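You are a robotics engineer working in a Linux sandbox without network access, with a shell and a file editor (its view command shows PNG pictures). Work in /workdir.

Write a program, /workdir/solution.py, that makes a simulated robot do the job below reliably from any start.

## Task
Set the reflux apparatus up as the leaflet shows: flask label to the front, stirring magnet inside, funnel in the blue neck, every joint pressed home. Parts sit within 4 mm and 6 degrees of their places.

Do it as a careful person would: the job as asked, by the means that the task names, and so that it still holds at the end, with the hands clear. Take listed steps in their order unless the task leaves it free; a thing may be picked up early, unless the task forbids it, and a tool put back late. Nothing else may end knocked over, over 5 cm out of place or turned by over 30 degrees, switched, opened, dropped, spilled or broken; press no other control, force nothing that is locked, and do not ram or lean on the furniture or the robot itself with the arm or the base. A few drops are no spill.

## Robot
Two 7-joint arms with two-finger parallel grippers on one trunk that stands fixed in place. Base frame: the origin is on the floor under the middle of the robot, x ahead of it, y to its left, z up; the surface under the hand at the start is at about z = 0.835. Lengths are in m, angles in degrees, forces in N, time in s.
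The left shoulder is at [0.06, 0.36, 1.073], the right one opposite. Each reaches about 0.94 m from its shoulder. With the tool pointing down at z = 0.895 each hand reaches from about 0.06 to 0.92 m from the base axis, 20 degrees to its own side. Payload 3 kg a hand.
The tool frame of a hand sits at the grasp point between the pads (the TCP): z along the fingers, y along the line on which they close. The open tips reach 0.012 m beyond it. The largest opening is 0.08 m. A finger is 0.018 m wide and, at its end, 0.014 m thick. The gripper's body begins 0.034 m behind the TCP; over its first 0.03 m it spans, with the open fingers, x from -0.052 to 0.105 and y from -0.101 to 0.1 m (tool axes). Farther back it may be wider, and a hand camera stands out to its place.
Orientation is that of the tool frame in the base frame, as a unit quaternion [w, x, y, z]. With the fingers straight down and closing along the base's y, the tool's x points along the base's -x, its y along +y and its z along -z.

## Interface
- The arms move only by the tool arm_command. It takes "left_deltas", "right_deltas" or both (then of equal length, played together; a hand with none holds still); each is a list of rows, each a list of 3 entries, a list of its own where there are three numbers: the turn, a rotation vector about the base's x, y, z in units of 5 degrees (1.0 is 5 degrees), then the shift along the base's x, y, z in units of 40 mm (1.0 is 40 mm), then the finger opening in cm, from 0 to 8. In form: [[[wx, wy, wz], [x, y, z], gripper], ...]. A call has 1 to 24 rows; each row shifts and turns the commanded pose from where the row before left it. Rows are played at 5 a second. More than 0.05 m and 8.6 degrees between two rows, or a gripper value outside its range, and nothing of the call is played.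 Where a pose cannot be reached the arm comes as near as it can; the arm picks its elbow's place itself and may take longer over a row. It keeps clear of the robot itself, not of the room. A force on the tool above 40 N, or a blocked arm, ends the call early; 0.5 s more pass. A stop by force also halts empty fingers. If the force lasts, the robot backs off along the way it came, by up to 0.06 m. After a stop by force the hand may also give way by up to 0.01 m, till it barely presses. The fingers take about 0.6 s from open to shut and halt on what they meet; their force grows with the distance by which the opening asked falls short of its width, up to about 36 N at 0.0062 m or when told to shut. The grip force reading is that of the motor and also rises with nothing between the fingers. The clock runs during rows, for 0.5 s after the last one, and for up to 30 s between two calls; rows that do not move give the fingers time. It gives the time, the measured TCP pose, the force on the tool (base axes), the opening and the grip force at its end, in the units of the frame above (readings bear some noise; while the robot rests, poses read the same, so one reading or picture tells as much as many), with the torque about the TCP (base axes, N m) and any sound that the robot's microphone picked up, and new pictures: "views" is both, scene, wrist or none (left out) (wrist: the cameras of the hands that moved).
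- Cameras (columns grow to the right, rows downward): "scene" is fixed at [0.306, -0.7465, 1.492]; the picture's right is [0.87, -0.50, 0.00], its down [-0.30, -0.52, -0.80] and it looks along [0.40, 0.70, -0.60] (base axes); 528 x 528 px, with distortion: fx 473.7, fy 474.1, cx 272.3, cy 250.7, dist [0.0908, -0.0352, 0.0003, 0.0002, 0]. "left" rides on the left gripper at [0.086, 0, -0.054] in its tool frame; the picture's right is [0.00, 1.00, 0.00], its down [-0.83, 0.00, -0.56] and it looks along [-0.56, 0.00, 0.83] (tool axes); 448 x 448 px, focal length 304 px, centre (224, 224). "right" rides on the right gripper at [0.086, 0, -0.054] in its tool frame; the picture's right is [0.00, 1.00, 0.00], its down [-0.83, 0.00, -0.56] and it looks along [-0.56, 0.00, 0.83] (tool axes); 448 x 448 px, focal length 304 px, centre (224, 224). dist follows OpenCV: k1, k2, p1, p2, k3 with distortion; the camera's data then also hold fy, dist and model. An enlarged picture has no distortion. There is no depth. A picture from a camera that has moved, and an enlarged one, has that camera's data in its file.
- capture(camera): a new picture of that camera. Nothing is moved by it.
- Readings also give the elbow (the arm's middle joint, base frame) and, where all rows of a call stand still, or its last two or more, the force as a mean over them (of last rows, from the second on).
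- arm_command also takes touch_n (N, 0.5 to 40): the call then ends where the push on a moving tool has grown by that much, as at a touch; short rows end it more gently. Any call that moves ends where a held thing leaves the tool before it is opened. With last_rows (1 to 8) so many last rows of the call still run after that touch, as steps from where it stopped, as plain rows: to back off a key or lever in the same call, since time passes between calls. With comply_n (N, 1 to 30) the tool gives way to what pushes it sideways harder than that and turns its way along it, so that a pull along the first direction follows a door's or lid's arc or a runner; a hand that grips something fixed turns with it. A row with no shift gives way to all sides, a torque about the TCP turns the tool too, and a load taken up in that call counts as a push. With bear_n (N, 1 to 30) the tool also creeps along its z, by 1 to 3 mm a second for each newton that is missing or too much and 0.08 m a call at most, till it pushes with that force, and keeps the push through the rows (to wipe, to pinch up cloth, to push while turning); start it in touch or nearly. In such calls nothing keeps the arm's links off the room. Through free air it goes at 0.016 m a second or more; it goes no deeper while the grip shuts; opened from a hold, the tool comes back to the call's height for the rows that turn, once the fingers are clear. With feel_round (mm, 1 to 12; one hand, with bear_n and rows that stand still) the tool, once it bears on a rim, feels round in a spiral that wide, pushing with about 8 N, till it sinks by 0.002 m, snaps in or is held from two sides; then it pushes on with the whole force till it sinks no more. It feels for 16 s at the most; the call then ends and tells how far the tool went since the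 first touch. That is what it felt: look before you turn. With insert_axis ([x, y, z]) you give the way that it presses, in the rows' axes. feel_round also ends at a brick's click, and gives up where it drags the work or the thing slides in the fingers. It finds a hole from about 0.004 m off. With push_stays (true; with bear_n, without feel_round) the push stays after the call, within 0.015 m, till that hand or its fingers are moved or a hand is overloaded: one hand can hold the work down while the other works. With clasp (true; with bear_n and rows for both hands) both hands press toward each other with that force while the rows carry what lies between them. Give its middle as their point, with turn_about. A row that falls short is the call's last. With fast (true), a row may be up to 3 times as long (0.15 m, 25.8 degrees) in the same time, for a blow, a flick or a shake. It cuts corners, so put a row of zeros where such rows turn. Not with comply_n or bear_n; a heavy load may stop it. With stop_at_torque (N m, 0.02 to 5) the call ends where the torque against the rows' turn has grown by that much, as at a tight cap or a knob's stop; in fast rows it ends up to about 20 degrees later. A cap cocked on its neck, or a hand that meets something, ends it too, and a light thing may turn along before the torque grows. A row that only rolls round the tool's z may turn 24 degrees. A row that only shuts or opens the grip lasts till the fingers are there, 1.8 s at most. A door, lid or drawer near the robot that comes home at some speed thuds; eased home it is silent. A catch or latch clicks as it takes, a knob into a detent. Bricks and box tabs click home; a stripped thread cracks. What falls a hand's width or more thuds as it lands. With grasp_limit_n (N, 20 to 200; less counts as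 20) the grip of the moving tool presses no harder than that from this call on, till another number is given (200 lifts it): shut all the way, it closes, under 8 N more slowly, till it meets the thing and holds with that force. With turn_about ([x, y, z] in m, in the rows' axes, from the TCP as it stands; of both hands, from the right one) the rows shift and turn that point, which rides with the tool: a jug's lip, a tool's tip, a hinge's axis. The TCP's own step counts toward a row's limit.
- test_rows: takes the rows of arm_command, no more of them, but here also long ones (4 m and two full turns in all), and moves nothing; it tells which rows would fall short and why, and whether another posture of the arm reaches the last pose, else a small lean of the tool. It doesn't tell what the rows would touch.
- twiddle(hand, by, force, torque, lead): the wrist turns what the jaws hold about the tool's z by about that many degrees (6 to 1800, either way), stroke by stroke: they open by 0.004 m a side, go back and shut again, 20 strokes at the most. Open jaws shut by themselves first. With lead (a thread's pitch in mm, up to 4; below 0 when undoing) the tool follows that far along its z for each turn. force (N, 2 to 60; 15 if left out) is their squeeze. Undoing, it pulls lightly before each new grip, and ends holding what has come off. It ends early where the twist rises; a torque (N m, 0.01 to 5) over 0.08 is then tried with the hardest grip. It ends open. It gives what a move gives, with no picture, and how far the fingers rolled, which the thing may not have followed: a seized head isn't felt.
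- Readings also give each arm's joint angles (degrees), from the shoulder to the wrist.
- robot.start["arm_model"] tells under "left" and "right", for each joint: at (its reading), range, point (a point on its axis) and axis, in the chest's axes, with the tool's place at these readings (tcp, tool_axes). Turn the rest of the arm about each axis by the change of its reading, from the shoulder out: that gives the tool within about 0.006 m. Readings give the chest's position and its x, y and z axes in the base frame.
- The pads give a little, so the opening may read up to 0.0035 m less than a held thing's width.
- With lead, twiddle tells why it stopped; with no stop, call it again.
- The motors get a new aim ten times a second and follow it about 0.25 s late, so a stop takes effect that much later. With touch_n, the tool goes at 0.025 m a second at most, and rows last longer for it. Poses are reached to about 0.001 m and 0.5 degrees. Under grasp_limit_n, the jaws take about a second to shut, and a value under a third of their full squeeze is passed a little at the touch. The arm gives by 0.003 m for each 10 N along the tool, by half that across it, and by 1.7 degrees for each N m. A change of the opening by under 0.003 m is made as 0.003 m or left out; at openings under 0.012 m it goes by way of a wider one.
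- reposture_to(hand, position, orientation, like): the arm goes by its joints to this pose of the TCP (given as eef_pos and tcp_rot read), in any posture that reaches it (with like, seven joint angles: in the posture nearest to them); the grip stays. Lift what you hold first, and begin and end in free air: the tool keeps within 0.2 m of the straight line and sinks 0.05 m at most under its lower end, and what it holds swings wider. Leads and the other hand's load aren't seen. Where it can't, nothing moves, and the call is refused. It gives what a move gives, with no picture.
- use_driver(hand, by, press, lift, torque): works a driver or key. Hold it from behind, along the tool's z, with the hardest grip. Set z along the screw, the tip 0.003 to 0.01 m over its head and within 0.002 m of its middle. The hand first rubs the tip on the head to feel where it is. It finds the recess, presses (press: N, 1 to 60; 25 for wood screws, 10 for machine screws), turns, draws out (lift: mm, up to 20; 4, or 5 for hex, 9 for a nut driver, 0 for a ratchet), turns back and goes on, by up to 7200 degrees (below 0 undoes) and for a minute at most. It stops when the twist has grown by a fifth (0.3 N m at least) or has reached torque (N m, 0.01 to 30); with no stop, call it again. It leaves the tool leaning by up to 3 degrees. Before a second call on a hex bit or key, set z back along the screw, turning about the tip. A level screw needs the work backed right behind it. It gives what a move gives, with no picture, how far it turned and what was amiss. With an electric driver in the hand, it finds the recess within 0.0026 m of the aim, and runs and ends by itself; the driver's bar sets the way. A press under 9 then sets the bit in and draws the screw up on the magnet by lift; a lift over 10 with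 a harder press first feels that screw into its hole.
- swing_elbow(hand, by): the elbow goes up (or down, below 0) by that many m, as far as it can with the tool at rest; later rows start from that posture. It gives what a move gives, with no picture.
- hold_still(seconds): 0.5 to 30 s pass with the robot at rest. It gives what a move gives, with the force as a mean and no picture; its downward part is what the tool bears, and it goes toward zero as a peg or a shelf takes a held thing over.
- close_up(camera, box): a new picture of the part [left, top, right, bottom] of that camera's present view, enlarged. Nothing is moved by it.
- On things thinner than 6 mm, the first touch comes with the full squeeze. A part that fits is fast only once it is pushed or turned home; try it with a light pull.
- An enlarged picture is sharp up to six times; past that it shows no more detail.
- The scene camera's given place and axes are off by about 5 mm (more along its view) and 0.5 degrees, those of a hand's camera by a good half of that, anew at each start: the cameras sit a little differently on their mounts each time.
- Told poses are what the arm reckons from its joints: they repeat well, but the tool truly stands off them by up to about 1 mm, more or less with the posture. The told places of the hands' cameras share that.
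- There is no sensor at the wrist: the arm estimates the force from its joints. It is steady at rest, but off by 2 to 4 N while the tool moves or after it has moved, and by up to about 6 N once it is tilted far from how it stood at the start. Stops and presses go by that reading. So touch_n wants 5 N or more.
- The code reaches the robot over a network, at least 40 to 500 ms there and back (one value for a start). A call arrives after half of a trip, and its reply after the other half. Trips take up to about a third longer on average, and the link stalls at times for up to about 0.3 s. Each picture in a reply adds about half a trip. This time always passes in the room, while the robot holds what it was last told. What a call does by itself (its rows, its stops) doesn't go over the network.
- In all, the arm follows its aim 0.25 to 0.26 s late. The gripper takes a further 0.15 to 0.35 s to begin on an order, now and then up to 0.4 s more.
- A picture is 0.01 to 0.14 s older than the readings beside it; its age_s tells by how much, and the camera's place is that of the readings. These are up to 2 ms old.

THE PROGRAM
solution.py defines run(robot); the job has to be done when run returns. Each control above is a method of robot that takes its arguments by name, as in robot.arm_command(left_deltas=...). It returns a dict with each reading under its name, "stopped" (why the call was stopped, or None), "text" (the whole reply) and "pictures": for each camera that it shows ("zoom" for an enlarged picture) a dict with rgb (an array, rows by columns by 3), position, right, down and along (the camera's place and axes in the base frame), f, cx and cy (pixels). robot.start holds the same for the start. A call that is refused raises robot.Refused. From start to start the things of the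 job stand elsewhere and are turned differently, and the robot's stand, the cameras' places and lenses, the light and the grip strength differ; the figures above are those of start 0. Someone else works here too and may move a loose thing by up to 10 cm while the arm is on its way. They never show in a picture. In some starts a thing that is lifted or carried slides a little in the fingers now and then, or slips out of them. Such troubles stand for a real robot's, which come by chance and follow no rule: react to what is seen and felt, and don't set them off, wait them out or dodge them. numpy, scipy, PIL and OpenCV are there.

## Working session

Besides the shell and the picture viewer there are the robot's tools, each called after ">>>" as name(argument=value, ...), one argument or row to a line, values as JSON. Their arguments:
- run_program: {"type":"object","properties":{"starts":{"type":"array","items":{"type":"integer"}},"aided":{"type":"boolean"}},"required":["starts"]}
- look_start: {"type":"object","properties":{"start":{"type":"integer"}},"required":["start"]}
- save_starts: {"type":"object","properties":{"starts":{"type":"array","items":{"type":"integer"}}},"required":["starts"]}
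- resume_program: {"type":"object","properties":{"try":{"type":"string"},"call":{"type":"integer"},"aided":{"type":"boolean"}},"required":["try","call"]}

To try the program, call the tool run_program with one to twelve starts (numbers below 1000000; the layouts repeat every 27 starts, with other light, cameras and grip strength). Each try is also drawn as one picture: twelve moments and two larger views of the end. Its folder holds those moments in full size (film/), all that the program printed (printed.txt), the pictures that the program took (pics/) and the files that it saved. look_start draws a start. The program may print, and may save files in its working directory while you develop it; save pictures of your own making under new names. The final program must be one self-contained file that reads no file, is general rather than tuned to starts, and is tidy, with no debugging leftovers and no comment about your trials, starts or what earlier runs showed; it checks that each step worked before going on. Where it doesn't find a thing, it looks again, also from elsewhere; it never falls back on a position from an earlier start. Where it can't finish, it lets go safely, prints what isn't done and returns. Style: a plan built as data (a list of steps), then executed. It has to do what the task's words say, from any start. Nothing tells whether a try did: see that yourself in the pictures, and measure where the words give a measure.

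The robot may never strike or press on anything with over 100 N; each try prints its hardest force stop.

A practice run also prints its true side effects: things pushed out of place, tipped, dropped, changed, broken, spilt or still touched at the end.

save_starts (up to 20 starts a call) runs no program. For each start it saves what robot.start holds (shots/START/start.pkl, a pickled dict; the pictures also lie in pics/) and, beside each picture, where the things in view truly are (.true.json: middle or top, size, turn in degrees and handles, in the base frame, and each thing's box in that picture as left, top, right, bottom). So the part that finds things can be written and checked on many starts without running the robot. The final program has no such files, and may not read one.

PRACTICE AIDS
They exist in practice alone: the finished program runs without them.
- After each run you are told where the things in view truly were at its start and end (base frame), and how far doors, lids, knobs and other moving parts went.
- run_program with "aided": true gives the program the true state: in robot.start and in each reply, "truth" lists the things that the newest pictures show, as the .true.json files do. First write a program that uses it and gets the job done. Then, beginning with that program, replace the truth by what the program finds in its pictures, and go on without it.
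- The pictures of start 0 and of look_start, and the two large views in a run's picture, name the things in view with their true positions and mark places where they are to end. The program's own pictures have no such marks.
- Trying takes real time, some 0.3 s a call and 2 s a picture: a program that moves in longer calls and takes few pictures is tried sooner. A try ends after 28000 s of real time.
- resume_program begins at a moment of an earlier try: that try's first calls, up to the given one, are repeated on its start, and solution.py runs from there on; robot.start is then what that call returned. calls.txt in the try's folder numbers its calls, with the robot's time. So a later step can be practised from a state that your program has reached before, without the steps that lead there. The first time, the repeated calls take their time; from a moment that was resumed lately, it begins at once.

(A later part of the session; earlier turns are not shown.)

```bash
cd /workdir && cat src/g_plan.py src/f_world.py
```

```text
# ---------------------------------------------------------------- planning

SLIM, WIDE = 8 * MM, 20 * MM
HOVER = 0.07
RIM_OPENING = 0.045
TRUNK = {"trunk": (Shape().box((-200, -200, 0), (200, 200, 1600), NOTHING), np.eye(4))}

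# One way to hold a part at a pose. key is the same for grasps that the part's symmetry makes alike;
# away leads from the tool's pose to where the open hand comes from, and rise to where the part is free.
Hold = collections.namedtuple("Hold", "cost hand key grasp width opening tool q away rise")
Grasps = collections.namedtuple("Grasps", "frames widths costs keys")
Stroke = collections.namedtuple("Stroke", "worth hand tools q")


def round_grasps(name, grips, pitches):
    """For each grasp across a part's axis: the tool's turn, the point between the pads, the width and a cost.

    A thin stem may also be pinched askew; it turns as the pads close.
    """
    for (point, radius), pitch, flip, skew in itertools.product(grips, pitches, (0, 180), (0, 20, -20, 40, -40)):
        lever = np.linalg.norm(point - PARTS[name].shape.middle) * (name != "thermometer")
        if (pitch or not flip) and (skew == 0 or radius < 3 * MM):
            yield (turn(EX, skew) @ turn(EY, pitch) @ DOWN @ turn(EZ, flip), point,
                   2 * radius + 28 * MM * np.tan(np.radians(abs(skew))),
                   2.0 * lever + 0.3 * (np.hypot(*point[:2]) > 0) + 0.002 * pitch + 0.01 * abs(skew))


def end_grasps(name):
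    """The same for the grasps from end to end of a short part."""
    low, high = np.array(PARTS[name].shape.bounds)[:, 2]
    for flip in (90, -90) if high - low < 0.06 else ():
        yield turn(EY, 90) @ DOWN @ turn(EZ, flip), (low + high) / 2 * EZ, high - low, 0.5


@functools.cache
def grasps_of(name, spare=False):
    """The tool frames, in a part's own axes, in which the pads hold it and nothing else of the hand touches it.

    The spare ones are for moving a part that is hard to get at; it cannot be put in its place with them.
    """
    part, rows, rolls = PARTS[name], [], np.arange(0.0, 360, 15)
    if spare:
        kinds = [*round_grasps(name, part.grips, (120, 135)), *round_grasps(name, part.spare, range(50, 131, 20)),
                 *end_grasps(name)]
    else:
        kinds = round_grasps(name, part.grips, range(60, 121, 15) if name == "magnet" else range(0, 106, 15))
    for kind, ((R, point, width, cost), depth) in enumerate(itertools.product(kinds, (0, 3.5, 6.5))):
        if depth == 0 or (depth < 6 or not spare) and (width < 0.028 or name == "dial"):
            rows += [(frame(r, point - r[:, 2] * (PAD + depth * MM)), width, cost + 0.04 * depth,
                      (spare, kind, roll if part.period == 360 else 0)) for r, roll in zip(turn(EZ, rolls) @ R, rolls)]
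    frames, widths, costs, keys = zip(*rows)
    frames, widths, costs = np.array(frames), np.array(widths), np.array(costs)
    fits = np.flatnonzero(World().plus(name, np.eye(4)).hand_gap(frames, widths + 3 * MM, MM) > 0.4 * MM)
    return Grasps(frames[fits], widths[fits], costs[fits], [keys[k] for k in fits])


def squeezed(grasp):
    """The grasp that comes about when the closing pads have turned the part's axis into their plane."""
    closing = grasp[:3, 1]
    if abs(closing[2]) > 0.9:
        return grasp
    level = unit(closing * (1, 1, 0))
    R = turn(np.cross(closing, level) + 1e-12, angle_between(closing, level))
    return turned_about(grasp, R, apply(grasp, 1.5 * PAD * EZ))


def upright_roll(name, T):
    """A pose of a part that may be held at any roll, rolled so that its x axis points upward."""
    return T if PARTS[name].period == 360 else frame(axes_from(T[:3, 2], EZ), T[:3, 3])


def resting_turns(name, T):
    """The orientations, but for their heading, in which a part that is at a pose may be left on the counter."""
    lying = axes_from(turn(EY, PARTS[name].lying[-1]) @ EZ, EZ)
    roll = angle_about(T[:3, 2], axes_from(T[:3, 2], EZ)[:, 0], T[:3, 0])
    if name in ("funnel", "condenser"):
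        rolls = [np.sign(roll) * np.clip(abs(roll), 75, 105)] if abs(T[2, 2]) < 0.35 else [90, -90]
    else:
        rolls = [{"stopper": 22.5, "flask": roll}.get(name, 0)]
    return np.array([*(lying @ turn(EZ, rolls)), *[np.eye(3)] * (name in ("flask", "sleeve"))])


def carried(name, before, after):
    """The least motion that takes a part from one pose to another that looks the same as the second."""
    if PARTS[name].period == 360:
        return after @ inverse(before)
    middle = PARTS[name].shape.middle * EZ
    R = turn(np.cross(before[:3, 2], after[:3, 2]) + 1e-12, angle_between(before[:3, 2], after[:3, 2]))
    return frame(R, apply(after, middle) - R @ apply(before, middle))


def corners(tools):
    """Of a series of poses, the first, the last and those at which the way changes."""
    steps = inverse(tools[:-1]) @ tools[1:]
    return tools[np.r_[True, abs(steps[1:] - steps[:-1]).max((1, 2)) > 0.005, True]]


def chosen(grasps, keys):
    picked = [k for k, key in enumerate(grasps.keys) if key in keys]
    return Grasps(*(column[picked] for column in grasps[:3]), [grasps.keys[k] for k in picked])


def only(grasp, width):
    return Grasps(grasp[None], np.array([width]), np.zeros(1), [None])


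def as_held(name, grasp, width):
    """A grasp that the hand has, turned in each way that the part's symmetry allows."""
    period = PARTS[name].period or 10
    frames = frame(turn(EZ, np.arange(0, 360, period))) @ grasp
    return Grasps(frames, np.full(len(frames), width), np.zeros(len(frames)), [None] * len(frames))


def best_pair(first, second):
    """The cheapest two holds, one of each list, that are the same grasp of the same hand."""
    best = {(hold.hand, hold.key): hold for hold in reversed(second)}
    pairs = [(hold, best[hold.hand, hold.key]) for hold in first if (hold.hand, hold.key) in best]
    return min(pairs, key=lambda pair: pair[0].cost + pair[1].cost, default=None)


class Planner:
    """Grasps, viewpoints and routes that keep the arms clear of what is known."""

    def __init__(self, arms):
        self.arms = arms
        self.rng = np.random.default_rng(2)

    def arm_gap(self, hand, q, world):
        centres, radii = self.arms[hand].balls(q)
        return world.clearance(centres, radii, 0.04)

    def postures(self, hand, world, tools, offsets=(), least=8 * MM):
        """The easiest posture for each pose from which the tool can also move by each offset, and its cost."""
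        arm = self.arms[hand]
        q, cost = arm.postures(tools, 4)
        for offset in (None, *offsets):
            n, k = np.nonzero(np.isfinite(cost))
            there, strain = q[n, k], 0
            if offset is not None:
                there, strain = arm.follow(there, shifted(tools[n], np.broadcast_to(offset, (len(tools), 3))[n]))
            gap = self.arm_gap(hand, there, world)
            cost[n, k] += np.where(gap > least, 0.4 * strain + 0.3 * ramp(gap, 0.04, 0.008), np.inf)
        best = cost.argmin(1)
        return q[np.arange(len(q)), best], cost.min(1)

    def holds(self, name, T, grasps, world, rise, hands=HANDS, least=1.2 * MM):
        """The ways to hold a part at a pose and to raise it from there, the cheapest first."""
        world = world.without(name)
        above, tools = world.without("counter"), T @ grasps.frames
        k = np.flatnonzero((tools[:, 2, 2] < 0.3) & (tools[:, 2, 3] > TABLE) & ((tools @ MOUNT)[:, 2, 3] > TABLE + 0.03))
        k = k[world.only("counter").hand_gap(tools[k], grasps.widths[k] + WIDE, 2 * MM) > least]
        gap = np.full(len(k), 0.012)
        for height in np.linspace(0, rise, 2 + int(rise / 0.035)):
            gap = np.minimum(gap, above.hand_gap(shifted(tools[k], height * EZ), grasps.widths[k] + SLIM, 0.012))
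            k, gap = k[gap > least], gap[gap > least]
        away, opening = np.zeros((len(k), 3)), np.zeros(len(k))
        for (margin, room), upward in itertools.product(((WIDE, 3 * MM), (SLIM, least)), (False, True)):
            todo = np.flatnonzero(opening == 0)
            way = HOVER * (np.tile(EZ, (len(k), 1)) if upward else -tools[k, :3, 2])
            for share in (0, 0.15, 0.3, 0.65, 1):
                poses, openings = shifted(tools[k[todo]], share * way[todo]), grasps.widths[k[todo]] + margin
                free = above.hand_gap(poses, openings, 4 * MM) > np.minimum(gap[todo], room) - 0.1 * MM
                free[free] = World().plus(name, T).hand_gap(poses[free], openings[free], MM) > least - MM
                todo = todo[free]
            away[todo], opening[todo] = way[todo], grasps.widths[k[todo]] + margin
        k, gap, away, opening = (column[opening > 0] for column in (k, gap, away, opening))
        base = grasps.costs[k] + 0.8 * ramp(gap, 0.012, 0.001) ** 2 + 0.15 * (opening < grasps.widths[k] + WIDE)
        holds = []
        for hand in hands if len(k) else ():
            q, cost = self.postures(hand, world, tools[k], (away, rise * EZ), 5 * MM + 3 * least)
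            holds += [Hold(base[i] + 0.6 * cost[i], hand, grasps.keys[k[i]], grasps.frames[k[i]], grasps.widths[k[i]],
                           opening[i], tools[k[i]], q[i], away[i], rise) for i in np.flatnonzero(np.isfinite(cost))]
        return sorted(holds, key=lambda hold: hold.cost)

    def picks(self, name, T, world, grasps=None):
        """The ways to pick a part up from a pose."""
        T = upright_roll(name, T)
        foot = apply(T, PARTS[name].shape.skin(0.008))[:, 2].min()
        rise = 0.035 + max(TABLE + 0.05 - foot, 0) * (0.4 if abs(T[2, 2]) < 0.7 else 1)
        return self.holds(name, T, grasps or grasps_of(name), world, rise)

    def any_free(self, holds, world):
        """Whether one of the better holds keeps well clear of these things."""
        holds = [hold for hold in holds if hold.cost < holds[0].cost + 0.8][:30]
        tools, aways, openings = (np.array([getattr(hold, key) for hold in holds]) for key in ("tool", "away", "opening"))
        gaps = np.minimum(world.hand_gap(tools, openings, 0.008), world.hand_gap(shifted(tools, aways), openings, 0.008))
        return any(gap > 6 * MM and self.arm_gap(hold.hand, hold.q, world) > 0.02 for gap, hold in zip(gaps, holds))

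    def stroke(self, series, world, opening):
        """Of several series of tool poses, the part of one that a hand can best follow from its start."""
        best = None
        for tools, worth in series:
            clear = world.hand_gap(np.r_[[backed(tools[0], HOVER), backed(tools[0], HOVER / 2)], tools], opening, 4 * MM)
            tools = tools[:max(0, np.r_[clear > 2 * MM, False].argmin() - 2)]
            for hand in HANDS if len(tools) > 1 else ():
                (q,), (cost,) = self.postures(hand, world, tools[:1], [-HOVER * tools[0, :3, 2]])
                there = q
                for count, tool in enumerate(tools[1:] if np.isfinite(cost) else (), 2):
                    there, strain = self.arms[hand].follow(there, tool)
                    if strain > 0.8 or self.arm_gap(hand, there, world) < 8 * MM:
                        break
                    cost = max(cost, strain)
                    if best is None or worth[count - 1] - 0.3 * cost > best.worth:
                        best = Stroke(worth[count - 1] - 0.3 * cost, hand, tools[:count], q)
        return best

    def slides(self, name, T, world):
        """Ways to slide a lying part along its axis and to turn it that end where there is room to take it.

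        Each is a series of level frames at the part's thickest place; the shortest come first.
        """
        part, others = PARTS[name], world.without(name, "counter")
        point, radius = max(part.grips, key=lambda grip: (grip[1], -np.linalg.norm(grip[0] - part.shape.middle)))
        start = frame(turn(EZ, heading(T[:3, 2])), apply(T, point))
        skin = part.shape.skin(0.006)
        body = apply(inverse(start) @ T, skin[::1 + len(skin) // 150])
        least = min(others.clearance(apply(start, body)) - 1.5 * MM, 0.0)
        steps = np.array([frame(p=0.01 * EX), frame(p=-0.01 * EX), frame(turn(EZ, 15)), frame(turn(EZ, -15))])
        takes = frame(turn(EZ, [0, 180]) @ DOWN, 7 * MM * EZ)
        paths, seen = [[start]], set()
        for _ in range(26):
            ends = (np.array([path[-1] for path in paths])[:, None] @ steps).reshape(-1, 4, 4)
            fresh = []
            for k, end in enumerate(ends):
                cell = (*np.rint((end[:2, 3] - start[:2, 3]) / 0.009), round(heading(end[:3, 0] @ start[:3, :3]) / 15) % 24)
                if cell not in seen and on_counter(world, end[:3, 3], min(0.04, edge_gap(world, start[:3, 3]) - MM)):
                    seen.add(cell)
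                    fresh.append(k)
            fresh = np.array(fresh, int)
            fresh = fresh[others.clearance(apply(ends[fresh], body), cap=2 * MM) > least]
            if len(fresh) == 0:
                return
            paths = [paths[k // 4] + [ends[k]] for k in fresh]
            room = others.hand_gap((ends[fresh, None] @ takes).reshape(-1, 4, 4), 2 * radius + WIDE, 6 * MM)
            roomy = (room.reshape(-1, 2).max(1) > 5 * MM) & (ends[fresh, 0, 3] < 0.82)
            yield from (shifted(np.array(path), (TABLE + 2 * radius - start[2, 3]) * EZ)
                        for path, fine in zip(paths, roomy) if fine)

    def nudge(self, name, T, world):
        """A stroke of the shut fingertips, pressed on a lying part, that brings it toward a roomier place."""
        best, spins = None, turn(EZ, [90, -90, 60, -60, 120, -120, 30, -30, 150, -150, 0, 180]) @ DOWN
        paths = (path for path in itertools.islice(self.slides(name, T, world), 0, 150, 3)
                 if self.picks(name, path[-1] @ inverse(path[0]) @ T, world))
        paths = list(itertools.islice(paths, 8))
        for lean, path in itertools.product((0, 12, 24), paths):
            worth = np.linspace(0, 1, len(path)) + (np.arange(len(path)) == len(path) - 1) - 0.01 * lean
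            series = [(backed(frame(turn(EY, -lean) @ path[:, :3, :3] @ spin, path[:, :3, 3]), TIP), worth - 0.03 * (k // 2))
                      for k, spin in enumerate(spins)]
            stroke = self.stroke(series, world.without(name), 0)
            if stroke and (best is None or stroke.worth > best.worth):
                best = stroke
            if best and best.worth > 1.2:
                break
        return best

    def haul(self, start, goal, world):
        """A stroke that takes the block by its rim toward a pose."""
        def left(T):
            return np.dot(separation(T, goal), (10, 1 / 60))
        others, series = world.without("block"), []
        skin = PARTS["block"].shape.skin(0.012)
        rims = [frame(turn(EZ, angle)) @ frame(turn(EZ, flip) @ DOWN, (0.056, 0, 0.033))
                for angle in (0, 90, 180, 270) for flip in (90, -90)]
        for end in (goal, frame(start[:3, :3], goal[:3, 3]), blend(frame(start[:3, :3], goal[:3, 3]), goal, 0.3)):
            poses = np.array([blend(start, end, share) for share in np.linspace(0, 1, 2 + int(8 * left(start)))])
            gaps = others.without("counter").clearance(apply(poses, skin))
            poses = poses[:np.r_[gaps > min(gaps[0] - 2 * MM, 2 * MM), False].argmin()]
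            series += [(poses @ rim, [left(start) - left(T) + (left(T) < 0.01) for T in poses]) for rim in rims]
        return self.stroke(series, others, RIM_OPENING)

    def spots(self, name, T, world, hands):
        """Poses in which to put a part down on the counter with room around it, the handiest first."""
        part, room = PARTS[name], world.pose("racks")[:3, 3]
        turns = (turn(EZ, np.arange(0, 360, 30))[:, None] @ resting_turns(name, T)).reshape(-1, 3, 3)
        skin = part.shape.skin(0.008)
        heights = room[2] - (turns @ part.shape.skin(0.003).T)[:, 2].min(1)
        places = room[:2] + grid(-0.04, 0.33, -0.17, 0.7, 0.03)
        others = world.without(name, "counter")
        places = places[others.clearance(np.c_[places, np.full(len(places), TABLE + 0.012)][:, None], cap=0.05) > 0.03]
        origins = np.c_[-(turns @ (part.shape.middle * EZ))[:, :2], heights]
        poses = frame(turns, np.c_[places, np.zeros(len(places))][:, None] + origins).reshape(-1, 4, 4)
        points = apply(poses, skin[::1 + len(skin) // 120])
        gap = others.clearance(points, cap=0.06)
        inside = edge_gap(world, points).min(1)
        middles = apply(poses, part.shape.middle)
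        reach = np.min([np.linalg.norm((middles - self.arms[hand].shoulder)[:, :2], axis=1) for hand in hands], 0)
        cost = (ramp(gap, 0.06, 0.015) + ramp(inside, 0.06, 0.02) + 1.5 * ramp(reach, 0.66, 0.86)
                + 0.1 * self.rng.random(len(poses)))
        uses, picked = collections.Counter(), []
        for k in np.argsort(cost):
            if gap[k] > 0.015 and inside[k] > 0.02 and uses[k % len(turns)] < 4 and all(
                    np.linalg.norm(middles[k] - middles[j]) > 0.08 for j in picked if (j - k) % len(turns) == 0):
                uses[k % len(turns)] += 1
                picked.append(k)
        return [(poses[k], cost[k]) for k in picked]

    def relay(self, name, T, picks, seats, world, future, zones):
        """A hold and a spot to put the part down at, from where it can best go on to one of the seats in the future."""
        def alike(holds):
            return chosen(grasps_of(name, holds[0].key[0]), {hold.key for hold in holds})
        best, found = (np.inf, None, None), 0
        hands = {hold.hand for hold in picks}
        for pose, cost in self.spots(name, T, world.joined(zones), hands) if picks else ():
            if cost > best[0] or found >= 5:
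                break
            first = best_pair(picks, self.holds(name, shifted(pose, 1.5 * MM * EZ), alike(picks), world, 0.05, hands))
            if first:
                second = seats and best_pair(self.picks(name, pose, future, alike(seats)), seats)
                found += bool(second)
                cost += sum(hold.cost for hold in first) + (sum(hold.cost for hold in second) if second else 20)
                best = min(best, (cost, first[0], pose), key=lambda option: option[0])
        return best

    def viewpoints(self, hand, points, world, screens, distances, elevations):
        """Tool poses from which the hand's camera sees the points: costs, bearings, poses and postures."""
        target, cameras, bearings, costs = np.mean(points, 0), [], [], []
        for bearing, elevation in itertools.product(range(0, 360, 15), elevations):
            R = turn(EZ, bearing) @ turn(EY, elevation) @ axes_from(EX, -EY)
            eye = target - distances[0] * R[:, 2]
            hidden = np.mean(first_hits(screens, eye, unit(points - eye))
                             < np.linalg.norm(points - eye, axis=1) - 4 * MM)
            behind = target + R[:, 2] * (target[2] - TABLE) / -R[2, 2]
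            glare = elevation < 10 or not on_counter(world, behind) or np.min(first_hits(
                [world.things[name] for name in ("leaflet", "balance", "racks")], target, R[None, :, 2])) < 9
            if hidden < 0.5:
                for distance, roll in itertools.product(distances, (0, 45, -45, 90, -90, 135, -135, 180)):
                    cameras.append(frame(R @ turn(EZ, roll), target - distance * R[:, 2]))
                    bearings.append(bearing)
                    costs.append(4 * hidden + 0.5 * glare + 2 * (distance - distances[0]))
        tools = np.reshape(cameras, (-1, 4, 4)) @ inverse(MOUNT)
        gap = world.hand_gap(tools, 0.08)
        k = np.flatnonzero(gap > 0.018)
        q, strain = self.postures(hand, world, tools[k])
        fine = np.isfinite(strain)
        return (np.array(costs)[k] + strain)[fine], np.array(bearings)[k][fine], tools[k][fine], q[fine]

    def view_sets(self, hand, q_now, points, world, screens, distances=(0.24, 0.31), elevations=(5, 20, 35, 50)):
        """Pairs of viewpoints that look from well apart, the best first."""
        costs, bearings, tools, q = self.viewpoints(hand, points, world, screens, distances, elevations)
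        k = np.argsort(costs + 0.002 * abs(q - q_now).max(1))[:400]
        costs, bearings, tools, q = costs[k], bearings[k], tools[k], q[k]
        apart = abs(np.sin(np.radians(bearings[:, None] - bearings)))
        total = (costs[:, None] + costs + 2.5 * (1 - apart) + 0.004 * abs(q[:, None] - q).max(2)
                 + 0.002 * abs(q - q_now).max(1)[:, None] + np.where(apart < 0.45, np.inf, 0))
        pairs = []
        while len(pairs) < 6 and total.size and np.isfinite(total.min()):
            i, j = np.unravel_index(total.argmin(), total.shape)
            pairs.append([(tools[i], q[i]), (tools[j], q[j])])
            total[np.ix_(abs(q - q[i]).max(1) < 40, abs(q - q[j]).max(1) < 40)] = np.inf
        return pairs

    def route(self, hand, start, goal, world, opening, load=None):
        """Postures that lead from one posture to another, with the load (points in tool axes) kept low."""
        arm = self.arms[hand]
        point = np.zeros(3) if load is None else load.mean(0)
        ends = apply(arm.pose(np.array([start, goal])), point)
        s = np.linspace(0, 1, int(np.clip(abs(goal - start).max() / 4 + np.linalg.norm(ends[1] - ends[0]) / 0.02, 8, 70)))
        arch = np.minimum(np.sin(np.pi * s) * 1.8, 1)[:, None]
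        eased = (s * s * (3 - 2 * s))[:, None]

        def gaps(q):
            tools = arm.pose(q)
            gap = np.minimum(world.hand_gap(tools, opening), self.arm_gap(hand, q, world.without("trunk")))
            return gap if load is None else np.minimum(gap, world.clearance(apply(tools, load), cap=0.02))

        first, last = gaps(np.array([start, goal])) - 2.5 * MM
        if last < -4 * MM:
            return None
        brink = min(edge_gap(world, ends).min(), 0.03) - 5 * MM if load is not None else -np.inf
        best = (-np.inf, None)
        bulges = [(0, 0, lift) for lift in (0, 0.03, 0.06, 0.1)]
        bulges += [(-back, side, lift) for lift in (0, 0.05, 0.1, 0.16, 0.24) for back in (0, 0.08, 0.16)
                   for side in (0, 0.08 * SIDE[hand], -0.08 * SIDE[hand]) if back or side or lift > 0.1]
        for k, bulge in enumerate(bulges + list(self.rng.uniform((-0.25, -0.2, 0), (0.05, 0.2, 0.3), (80, 3)))):
            swing = self.rng.standard_normal(7) * (0, 0, 20, 0, 35, 25, 35) * (k >= len(bulges))
            share = eased if k else s[:, None]
            q = start + (goal - start) * share + np.sin(np.pi * s)[:, None] * swing
            q = arm.nudge(q, point, ends[0] + (ends[1] - ends[0]) * share + arch * bulge)
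            q[0], q[-1] = start, goal
            track = apply(arm.pose(q), point)
            if abs(np.diff(q, axis=0)).max() > 20 or (k < 60 and edge_gap(world, track).min() < brink):
                continue
            run = np.r_[0, np.cumsum(np.linalg.norm(np.diff(track, axis=0), axis=1))]
            need = np.minimum(0.017, np.minimum(first + 0.15 * run, last + 0.15 * (run[-1] - run)))
            spare = (gaps(q) - need).min()
            if spare >= 0:
                return q
            best = max(best, (spare, q), key=lambda option: option[0])
        return best[1] if best[0] > -6 * MM else None


def first_hits(things, eye, rays):
    """The distance along each ray to the first of the placed shapes."""
    return np.min([shape.cast(apply(inverse(T), eye), rays @ T[:3, :3])[0] for shape, T in things]
                  + [np.full(len(rays), 9.0)], 0)


def edge_gap(world, point):
    """How far a point lies within the counter's edges."""
    x, y = np.moveaxis(point[..., :2] - world.pose("racks")[:2, 3], -1, 0)
    return np.min([x - COUNTER_FRONT, 0.5 - x, y - COUNTER_END, 1.2 - y], 0)


def on_counter(world, point, margin=0.0):
    return edge_gap(world, point) > margin


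# ---------------------------------------------------------------- the world and collisions

def clusters(points, count):
    """Points in groups of equal size, each led by its most central one, and the groups' radii."""
    groups = [points]
    while len(groups) < count:
        groups = [half for group in groups
                  for half in np.array_split(group[np.argsort(group[:, np.ptp(group, axis=0).argmax()])], 2)]
    groups = [group[np.argsort(np.linalg.norm(group - group.mean(0), axis=1))] for group in groups]
    groups = np.array([np.resize(group, (len(groups[0]), 3)) for group in groups])
    return groups, np.linalg.norm(groups - groups[:, :1], axis=2).max(1)


def hand_clusters():
    """Points on the shut fingers and on the rest of the gripper: groups, radii, margins and how they open."""
    finger, whole = hand_shape(2, False).skin(0.007), hand_shape(0).skin(0.014)
    finger, reach = clusters(finger[finger[:, 1] > 0] - EY * MM, 8)
    body, radii = clusters(whole[whole[:, 2] < -33.5 * MM], 32)
    size = max(finger.shape[1], body.shape[1])
    groups = np.array([np.resize(group, (size, 3)) for group in [*finger, *(finger * (1, -1, 1)), *body]])
    return groups, np.r_[reach, reach, radii], np.repeat([0, 0, 6 * MM], [8, 8, 32]), np.repeat([0.5, -0.5, 0], [8, 8, 32])


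HAND_POINTS, HAND_RADII, HAND_MARGINS, HAND_SPREAD = hand_clusters()


class Balls:
    """A shape made of balls, in the base frame."""

    def __init__(self, centres, radii):
        self.centres, self.radii = centres, radii
        self.bounds = (centres - radii[:, None]).min(0), (centres + radii[:, None]).max(0)
        self.middle, self.extent = np.mean(self.bounds, 0), np.linalg.norm(self.bounds[1] - self.bounds[0]) / 2

    def distance(self, points):
        squares = dot(points, points)[:, None] - 2 * points @ self.centres.T + dot(self.centres, self.centres)
        return (np.sqrt(np.maximum(squares, 0)) - self.radii).min(1)

    def cast(self, origin, rays):
        along = rays @ (self.centres - origin).T
        inside = self.radii ** 2 - dot(self.centres - origin, self.centres - origin) + along ** 2
        return np.where((inside > 0) & (along > 0), along - np.sqrt(abs(inside)), 9.0).min(1), None


class World:
    """What is known of the room: each thing's shape and pose."""

    def __init__(self, things=()):
        self.things = dict(things)

    def put(self, name, T):
        self.things[name] = (PARTS[name].shape, T)

    def pose(self, name):
        return self.things[name][1]

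    def without(self, *names):
        return World({name: thing for name, thing in self.things.items() if name not in names})

    def only(self, *names):
        return World({name: self.things[name] for name in names})

    def plus(self, name, T):
        return World({**self.things, name: (PARTS[name].shape, T)})

    def joined(self, things):
        return World({**self.things, **things})

    def clearance(self, points, radii=0.0, cap=0.03):
        """The least gap between the things and each set of balls; the last axis but one runs over a set."""
        flat = points.reshape(-1, 3)
        radii = np.broadcast_to(radii, points.shape[:-1]).ravel()
        gap = np.full(len(flat), cap)
        if len(flat) == 0:
            return np.zeros(points.shape[:-2])
        columns, reach = np.ascontiguousarray(flat.T), radii.max() + cap
        for shape, T in self.things.values():
            middle, half = apply(T, shape.middle), abs(T[:3, :3]) @ (shape.bounds[1] - shape.middle) + reach
            near = np.flatnonzero(abs(columns[2] - middle[2]) < half[2])
            for k in (1, 0):
                near = near[abs(columns[k, near] - middle[k]) < half[k]]
            if len(near):
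                gap[near] = np.minimum(gap[near], shape.distance(apply(inverse(T), flat[near])) - radii[near])
        return gap.reshape(points.shape[:-1]).min(-1)

    def misfit(self, name, T):
        """How far a pose is from resting on something: 0 if it just touches, 0.1 for each 4 mm afloat or sunk."""
        gap = self.without(name).clearance(apply(T, PARTS[name].shape.skin(0.005)))
        return max(abs(float(gap)) - 2 * MM, 0) * 25

    def hand_gap(self, tools, openings, cap=0.02):
        """How far the gripper stays from the things at each pose; its body is given 6 mm more than the fingers."""
        spread = (np.broadcast_to(openings, len(tools))[:, None] * HAND_SPREAD)[..., None] * EY
        heads = apply(tools, HAND_POINTS[:, 0] + spread)[:, :, None]
        rough = self.clearance(heads, (HAND_RADII + HAND_MARGINS)[:, None], cap)
        gap = np.minimum((rough + HAND_RADII + (rough >= cap)).min(1, initial=cap), cap)
        n, k = np.nonzero((rough < gap[:, None]) & (gap[:, None] > -5 * MM))
        np.minimum.at(gap, n, self.clearance(apply(tools[n], HAND_POINTS[k] + spread[n, k, None]), HAND_MARGINS[k, None], cap))
        return gap
```

>>> run_program(
  starts=[0,2,5,11],
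  aided=true,
)

```text
start 0: the program ran to its end; ended at 690 s after 514 calls; force stops 1, the hardest at 40 N; side effects: none; picture: runs/019_start0/film.png
truly, at the start (base frame, m): heating block middle [0.813, -0.082, 0.864], turned -76.0 degrees; stirring magnet middle [0.625, -0.39, 0.868], turned -90.0 degrees; dial thermometer middle [0.787, 0.189, 0.852], turned 51.0 degrees; three-neck flask middle [0.619, 0.145, 0.884], turned 91.0 degrees; thermometer adaptor middle [0.652, 0.049, 0.845], turned 61.0 degrees; rubber sleeve middle [0.628, -0.342, 0.872], turned -89.0 degrees; stem thermometer middle [0.776, 0.301, 0.925], turned -90.0 degrees; dropping funnel middle [0.733, -0.21, 0.917], turned -90.0 degrees; funnel stopper middle [0.685, -0.137, 0.845], turned 171.0 degrees; coil condenser middle [0.588, -0.153, 0.848], turned -55.0 degrees; drying tube middle [0.797, -0.362, 0.847], turned -81.0 degrees; vented bung middle [0.622, 0.016, 0.845], turned 96.0 degrees
truly, at the end (base frame, m): heating block middle [0.738, 0.007, 0.864], turned -89.0 degrees; stirring magnet middle [0.74, 0.014, 0.851], turned 99.0 degrees; dial thermometer middle [0.683, -0.046, 0.886], turned 99.0 degrees; three-neck flask middle [0.739, 0.007, 0.911], turned -80.0 degrees; thermometer adaptor middle [0.746, -0.03, 0.968], turned 80.0 degrees; rubber sleeve middle [0.746, -0.03, 0.992], turned -52.0 degrees; stem thermometer middle [0.776, 0.301, 0.925], turned -90.0 degrees; dropping funnel middle [0.733, -0.21, 0.917], turned -90.0 degrees; funnel stopper middle [0.685, -0.137, 0.845], turned 171.0 degrees; coil condenser middle [0.588, -0.153, 0.848], turned -55.0 degrees; drying tube middle [0.797, -0.362, 0.847], turned -81.0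 degrees; vented bung middle [0.615, 0.261, 0.845], turned -131.0 degrees
truly, parts that move: bench balance tare key slides from 0 (shut) to 2 (open) mm: -0 at the start, -0 to -0 on the way, -0 at the end; spares drawer slides from 0 (shut) to 350 (open) mm: 0 at the start, 0 to 0 on the way, 0 at the end; weighing drawer slides from 0 (shut) to 350 (open) mm: 0 at the start, 0 to 0 on the way, 0 at the end
Not done, because there is no room to put the thermometer do

start 2: the program ran to its end; ended at 414 s after 263 calls; force stops 0; side effects: none; picture: runs/019_start2/film.png
truly, at the start (base frame, m): heating block middle [0.766, -0.129, 0.864], turned 83.0 degrees; stirring magnet middle [0.624, -0.415, 0.868], turned -116.0 degrees; dial thermometer middle [0.839, 0.244, 0.852], turned 55.0 degrees; three-neck flask middle [0.693, 0.05, 0.884], turned -173.0 degrees; thermometer adaptor middle [0.79, -0.381, 0.845], turned 147.0 degrees; rubber sleeve middle [0.632, -0.461, 0.872], turned -11.0 degrees; stem thermometer middle [0.776, 0.151, 0.925], turned -90.0 degrees; dropping funnel middle [0.733, -0.36, 0.917], turned -90.0 degrees; funnel stopper middle [0.602, -0.265, 0.845], turned -72.0 degrees; coil condenser middle [0.683, -0.49, 0.918], turned -11.0 degrees; drying tube middle [0.585, -0.371, 0.847], turned -87.0 degrees; vented bung middle [0.807, -0.44, 0.845], turned 63.0 degrees; bench balance tare key middle [0.703, 0.371, 0.939], slid to -0.0 (shut 0.0, open 0.002); bench balance middle [0.83, 0.455, 0.918], turned -90.0 degrees
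truly, at the end (base frame, m): heating block middle [0.655, -0.103, 0.864], turned -89.0 degrees; stirring magnet middle [0.624, -0.415, 0.868], turned -116.0 degrees; dial thermometer middle [0.839, 0.244, 0.852], turned 55.0 degrees; three-neck flask middle [0.657, -0.103, 0.911], turned -90.0 degrees; thermometer adaptor middle [0.79, -0.381, 0.845], turned 147.0 degrees; rubber sleeve middle [0.632, -0.461, 0.872], turned -11.0 degrees; stem thermometer middle [0.777, 0.149, 0.925], turned -91.0 degrees; dropping funnel middle [0.733, -0.36, 0.917], turned -90.0 degrees; funnel stopper middle [0.602, -0.265, 0.845], turned -72.0 degrees; coil condenser middle [0.683, -0.49, 0.918], turned -11.0 degrees; drying tube middle [0.585, -0.371, 0.847], turned -87.0 degrees; vented bung middle [0.807, -0.44, 0.845], turned 63.0 degrees; bench balance tare key middle [0.703, 0.371, 0.939], slid to -0.0 (shut 0.0, open 0.002)
truly, parts that move: bench balance tare key slides from 0 (shut) to 2 (open) mm: -0 at the start, -0 to -0 on the way, -0 at the end; spares drawer slides from 0 (shut) to 350 (open) mm: 0 at the start, 0 to 0 on the way, 0 at the end; weighing drawer slides from 0 (shut) to 350 (open) mm: 0 at the start, 0 to 0 on the way, 0 at the end
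Not done, because there is no room to put the thermometer do

start 5: the program ran to its end; ended at 1778 s after 1365 calls; force stops 0; side effects: none; picture: runs/019_start5/film.png
truly, at the start (base frame, m): heating block middle [0.743, -0.03, 0.864], turned -90.0 degrees; stirring magnet middle [0.614, -0.293, 0.868], turned -69.0 degrees; dial thermometer middle [0.712, 0.074, 0.852], turned 60.0 degrees; three-neck flask middle [0.685, 0.214, 0.884], turned -26.0 degrees; thermometer adaptor middle [0.622, 0.061, 0.845], turned -14.0 degrees; rubber sleeve middle [0.625, -0.348, 0.872], turned -114.0 degrees; stem thermometer middle [0.776, 0.301, 0.925], turned -90.0 degrees; dropping funnel middle [0.58, -0.249, 0.862], turned 49.0 degrees; funnel stopper middle [0.606, -0.07, 0.846], turned -7.0 degrees; coil condenser middle [0.782, -0.152, 0.918], turned -8.0 degrees; drying tube middle [0.605, -0.023, 0.847], turned -33.0 degrees; vented bung middle [0.816, 0.089, 0.845], turned 126.0 degrees; bench balance tare key middle [0.703, 0.521, 0.939], slid to -0.0 (shut 0.0, open 0.002); leaflet middle [0.989, -0.244, 0.968], turned -87.0 degrees
truly, at the end (base frame, m): heating block middle [0.75, 0.022, 0.864], turned -91.0 degrees; stirring magnet middle [0.763, 0.024, 0.851], turned 115.0 degrees; dial thermometer middle [0.692, -0.029, 0.886], turned 150.0 degrees; three-neck flask middle [0.752, 0.022, 0.91], turned -91.0 degrees; thermometer adaptor middle [0.751, -0.016, 0.967], turned -140.0 degrees; rubber sleeve middle [0.751, -0.016, 0.992], turned -49.0 degrees; stem thermometer middle [0.751, -0.016, 0.96], turned -30.0 degrees; dropping funnel middle [0.75, 0.06, 1.014], turned -92.0 degrees; funnel stopper middle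 [0.753, 0.059, 1.08], turned 135.0 degrees; coil condenser middle [0.761, 0.022, 1.035], turned -87.0 degrees; drying tube middle [0.752, 0.022, 1.143], turned -118.0 degrees; vented bung middle [0.73, 0.378, 0.845], turned -176.0 degrees; bench balance tare key middle [0.703, 0.521, 0.939], slid to -0.0 (shut 0.0, open 0.002)
truly, parts that move: bench balance tare key slides from 0 (shut) to 2 (open) mm: -0 at the start, -0 to -0 on the way, -0 at the end; spares drawer slides from 0 (shut) to 350 (open) mm: 0 at the start, 0 to 0 on the way, 0 at the end
Not done, because the bung is not where it was: bung into th

start 11: the program ran to its end; ended at 1077 s after 642 calls; force stops 1, the hardest at 40 N; side effects: none; picture: runs/019_start11/film.png
truly, at the start (base frame, m): heating block middle [0.644, -0.056, 0.864], turned -175.0 degrees; stirring magnet middle [0.625, -0.39, 0.868], turned -90.0 degrees; dial thermometer middle [0.586, 0.139, 0.852], turned -137.0 degrees; three-neck flask middle [0.722, 0.175, 0.902], turned -62.0 degrees; thermometer adaptor middle [0.699, 0.055, 0.845], turned 61.0 degrees; rubber sleeve middle [0.62, -0.309, 0.872], turned -77.0 degrees; stem thermometer middle [0.776, 0.301, 0.925], turned -90.0 degrees; dropping funnel middle [0.733, -0.21, 0.917], turned -90.0 degrees; funnel stopper middle [0.677, -0.226, 0.847], turned 105.0 degrees; coil condenser middle [0.823, 0.0, 0.848], turned 36.0 degrees; drying tube middle [0.824, -0.36, 0.847], turned 134.0 degrees; vented bung middle [0.827, -0.311, 0.845], turned 1.0 degrees; bench balance tare key middle [0.703, 0.521, 0.939], slid to -0.0 (shut 0.0, open 0.002); bench balance middle [0.83, 0.605, 0.918], turned -90.0 degrees
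truly, at the end (base frame, m): heating block middle [0.637, -0.031, 0.864], turned -90.0 degrees; stirring magnet middle [0.646, -0.011, 0.852], turned 159.0 degrees; dial thermometer middle [0.581, -0.082, 0.886], turned 96.0 degrees; three-neck flask middle [0.638, -0.031, 0.912], turned -91.0 degrees; thermometer adaptor middle [0.638, -0.069, 0.97], turned -131.0 degrees; rubber sleeve middle [0.638, -0.069, 0.995], turned -141.0 degrees; stem thermometer middle [0.638, -0.069, 0.962], turned -147.0 degrees; dropping funnel middle [0.636, 0.008, 1.015], turned -91.0 degrees; funnel stopper middle [0.677, -0.226, 0.847], turned 105.0 degrees; coil condenser middle [0.823, 0.0, 0.848], turned 36.0 degrees; drying tube middle [0.824, -0.36, 0.847], turned 134.0 degrees; vented bung middle [0.827, -0.311, 0.845], turned 1.0 degrees; bench balance tare key middle [0.703, 0.521, 0.939], slid to -0.0 (shut 0.0, open 0.002)
truly, parts that move: bench balance tare key slides from 0 (shut) to 2 (open) mm: -0 at the start, -0 to -0 on the way, -0 at the end; spares drawer slides from 0 (shut) to 350 (open) mm: 0 at the start, 0 to 0 on the way, 0 at the end; weighing drawer slides from 0 (shut) to 350 (open) mm: 0 at the start, 0 to 0 on the way, 0 at the end
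Not done, because the fingers cannot get at the stopper: sto
```

```bash
cd /workdir; cat tools/lg.sh; for s in 0 2; do echo "=== $s"; tools/lg.sh 019_start$s | grep -vE 'refit|gw|search' | cut -c1-170; done
```

```text
#!/bin/bash
# brief log: lg.sh RUN [from-call to-call]
awk -v a=${2:-0} -v b=${3:-99999} '{c=substr($1,2)+0} c>=a && c<=b' runs/$1*/log.txt | sed -E 's/^\[([0-9]+) [0-9]+s c[0-9]+\]/\1/; s/  +/ /g; s/np.float64//; s/\[ /[/g' | uniq | cut -c1-${W:-130}
=== 0
0 STEP find the parts
39 STEP set the heating block up
39 goal [735.3 9.9 835.5] ['adaptor', 'bung']
39 take adaptor left tilt30 cost0.93 key(False, 25, 0) open41
54 held adaptor q0.90 tip [0.1 0.1 2.1] 4.1d w18.7 err[0 0 1]
54 put_down adaptor [668.8 379.9 845.8]
67 take bung left tilt1 cost0.43 key(False, 117, 0) open41
86 put_down bung [634. 249.2 846. ]
99 drag right 2.44 133.6mm 14.1d
117 STOP arm_command stopped in row 9 (right hand): the force on the tool passed its limit at 40 N (the reading
121 drag left 1.46 40.1mm 2.7d
144 STEP flask into the block, label to the front
144 take flask left tilt54 cost0.22 key(False, 63, (60.0)) open50
161 held flask q0.28 tip [7.5 -2.1 -5.7] 4.0d w27.9 err[-7 -6 20]
187 host block q0.73 [0.8 0.67] [0.1 -0.6 0.8] 0.0d
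187 held flask q0.31 tip [20.8 34.1 8.6] 19.5d w27.9 err[1 -4 0]
200 host block q0.73 [0.66 0.81] [0. -0.2 0. ] 0.1d
200 held flask q0.60 tip [-4. 7.3 0. ] 4.0d w27.9 err[0 0 1]
213 host block q0.73 [0.8 0.66] [0. -0.1 0.2] 0.1d
213 held flask q0.61 tip [0.3 0. 0.1] 0.9d w27.9 err[0 -1 1]
214 lined left tilt21 cost0.01 keyNone open52
217 sunk tip-seat [0.1 0.4 37.8] 0.2d w27.9
219 STOP arm_command stopped in row 3 (left hand): the force on the tool changed by as much as was asked; the c
219 inserted tip-seat [0.5 0.2 1.2] 0.2d
226 HEARD snap
228 pressed locked 1/1 tip-seat [-1.1 0.6 -0.3] 0.5d
231 STEP dial thermometer into the block's well
231 take dial left tilt3 cost0.83 key(False, 33, 0) open52
254 held dial q0.82 tip [-0.4 -0.3 3.3] 2.2d w30.3 err[-1 1 1]
274 host block q0.86 [0.81 0.83 0.91 0.93] [0.5 0. -0.3] 0.1d
274 held dial q0.76 tip [3.3 -0. 0.9] 2.4d w30.3 err[0 -1 1]
275 lined left tilt90 cost0.00 keyNone open52
278 sunk tip-seat [-0. -0.2 35.6] 0.1d w30.3
280 inserted tip-seat [0.1 0.5 1. ] 0.1d
283 STEP stirring magnet into the flask
283 take magnet right tilt0 cost1.10 key(False, 17, 0) open30
306 held magnet q0.91 tip [0.1 -0.3 0.1] 0.6d w8.5 err[0 -2 -1]
327 host flask q0.56 [0.56 0.5 0.6 0.63] [-0. 1.3 -0.8] 5.1d
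327 held magnet q0.85 tip [-0.3 -0.1 0.7] 3.1d w8.5 err[0 0 0]
338 host flask q0.78 [0.77 0.69 0.81 0.78] [0. 0.3 0.5] 4.2d
338 held magnet q0.81 tip [0.4 0.4 0.6] 2.4d w8.5 err[0 1 1]
349 host flask q0.77 [0.8 0.77 0.77 0.56] [-0. -0. -0.1] 0.0d
349 held magnet q0.85 tip [0. 0.1 0. ] 1.6d w8.5 err[0 1 0]
350 lined right tilt7 cost0.19 keyNone open30
353 sunk tip-seat [0.1 0.1 2. ] 0.2d w8.5
353 inserted tip-seat [0.1 0.1 2. ] 0.2d
356 STEP adaptor into the red neck
356 take adaptor left tilt45 cost0.43 key(False, 64, 0) open41
380 held adaptor q0.95 tip [0. -0. 0.] 1.7d w18.7 err[0 0 0]
402 host flask q0.75 [0.78 0.8 0.69 0.74] [-0.6 -1.9 0.6] 0.0d
402 held adaptor q0.84 tip [-0.6 -1.8 0.2] 0.9d w18.7 err[0 0 0]
403 lined left tilt46 cost0.47 keyNone open41
408 sunk tip-seat [0.1 0.2 23.2] 0.1d w18.7
410 inserted tip-seat [-0.2 -0.9 0.9] 0.2d
417 HEARD snap
419 pressed locked 2/2 tip-seat [0. -0.4 -0.6] 0.1d
422 STEP sleeve onto the adaptor
422 take sleeve right tilt0 cost0.31 key(False, 46, 0) open40
464 host adaptor q0.81 [0.84 0.78] [0.3 1.7 -0.9] 0.0d
464 held sleeve q0.67 tip [0.1 0.8 -0.7] 1.1d w20.1 err[0 1 0]
465 lined right tilt1 cost0.32 keyNone open39
468 sunk tip-seat [-0.5 0.1 10.5] 0.1d w20.1
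469 inserted tip-seat [-0.5 0.4 1.1] 0.1d
476 HEARD snap
478 pressed locked 3/3 tip-seat [-0. 0.2 -0.3] 0.8d
481 STEP stem thermometer through the sleeve
481 take thermometer left tilt16 cost0.03 key(False, 6, 0) open26
507 held thermometer q0.84 tip [0.8 -4.2 -1. ] 2.0d w5.4 err[0 -1 0]
507 put_down thermometer False
507 !! Trouble there is no room to put the thermometer down
507 put_down thermometer False
507 !! Trouble there is no room to put the thermometer down
507 put_down thermometer False
507 !! Trouble there is no room to put the thermometer down
507 put_down thermometer False
507 !! Trouble there is no room to put the thermometer down
507 put_down thermometer False
507 !! Trouble there is no room to put the thermometer down
507 put_down thermometer False
507 !! Trouble there is no room to put the thermometer down
507 put_down thermometer False
507 !! Trouble there is no room to put the thermometer down
507 put_down thermometer False
507 !! Trouble there is no room to put the thermometer down
507 !! Not done, because there is no room to put the thermometer down: stem thermometer through the sleeve; funnel into the blue n
507 put_down thermometer False
507 !! Trouble there is no room to put the thermometer down
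508 STOP arm_command stopped in row 10 (left hand): the force on the tool changed by as much as was asked; the 
514 END real 725s
=== 2
0 STEP find the parts
53 STEP set the heating block up
53 goal [655.7 -99.2 835.3] []
53 drag right 3.25 167.7mm 140.4d
68 drag left 1.79 50.1mm 33.0d
90 STEP flask into the block, label to the front
90 take flask right tilt63 cost0.17 key(False, 12, (105.0)) open50
113 held flask q0.55 tip [-11. -18.5 -62.2] 30.5d w28.1 err[-1 -1 0]
134 host block q0.79 [0.78 0.79] [-0.1 0.2 0.3] 1.0d
134 held flask q0.46 tip [-2.3 8. 0.1] 4.5d w28.1 err[1 0 1]
144 host block q0.81 [0.81 0.81] [0.1 0.2 -0.1] 0.3d
144 held flask q0.53 tip [-0.1 -0.1 0. ] 3.8d w28.1 err[0 0 1]
154 host block q0.81 [0.81 0.8 ] [-0. -0.1 -0.1] 0.0d
154 held flask q0.57 tip [0.5 -0.7 -0.2] 6.2d w28.1 err[0 -1 1]
164 host block q0.79 [0.79 0.79] [0.1 -0.4 -0. ] 0.4d
164 held flask q0.64 tip [0.1 0.3 0. ] 3.5d w28.1 err[1 -1 1]
177 host block q0.79 [0.79 0.79] [-0. 0.1 0.1] 0.1d
177 held flask q0.64 tip [-0. 0.1 -0.3] 0.1d w28.1 err[0 0 1]
178 lined right tilt3 cost0.00 keyNone open52
181 sunk tip-seat [0.2 0.1 38. ] 0.3d w28.1
183 inserted tip-seat [0.2 -0.3 1.3] 0.3d
190 HEARD snap
192 pressed locked 1/1 tip-seat [0.4 -0.1 0.1] 0.2d
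195 STEP dial thermometer into the block's well
195 take thermometer right tilt89 cost0.32 key(False, 34, 0) open26
213 !! Trouble the fingers missed the thermometer
239 take thermometer left tilt89 cost0.32 key(False, 34, 0) open26
254 held thermometer q0.80 tip [-1.2 -0.8 -0.6] 1.5d w4.7 err[-1 -1 0]
254 put_down thermometer [615.7 84.4 847.1]
254 !! Trouble there is no room to put the thermometer down
254 put_down thermometer False
254 !! Trouble there is no room to put the thermometer down
254 put_down thermometer False
254 !! Trouble there is no room to put the thermometer down
254 put_down thermometer False
254 !! Trouble there is no room to put the thermometer down
254 put_down thermometer False
254 !! Trouble there is no room to put the thermometer down
254 put_down thermometer False
254 !! Trouble there is no room to put the thermometer down
254 put_down thermometer False
254 !! Trouble there is no room to put the thermometer down
254 !! Not done, because there is no room to put the thermometer down: dial thermometer into the block's well; stirring magnet int
254 put_down thermometer False
254 !! Trouble there is no room to put the thermometer down
255 STOP arm_command stopped in row 10 (left hand): the force on the tool changed by as much as was asked; the 
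263 END real 478s
```

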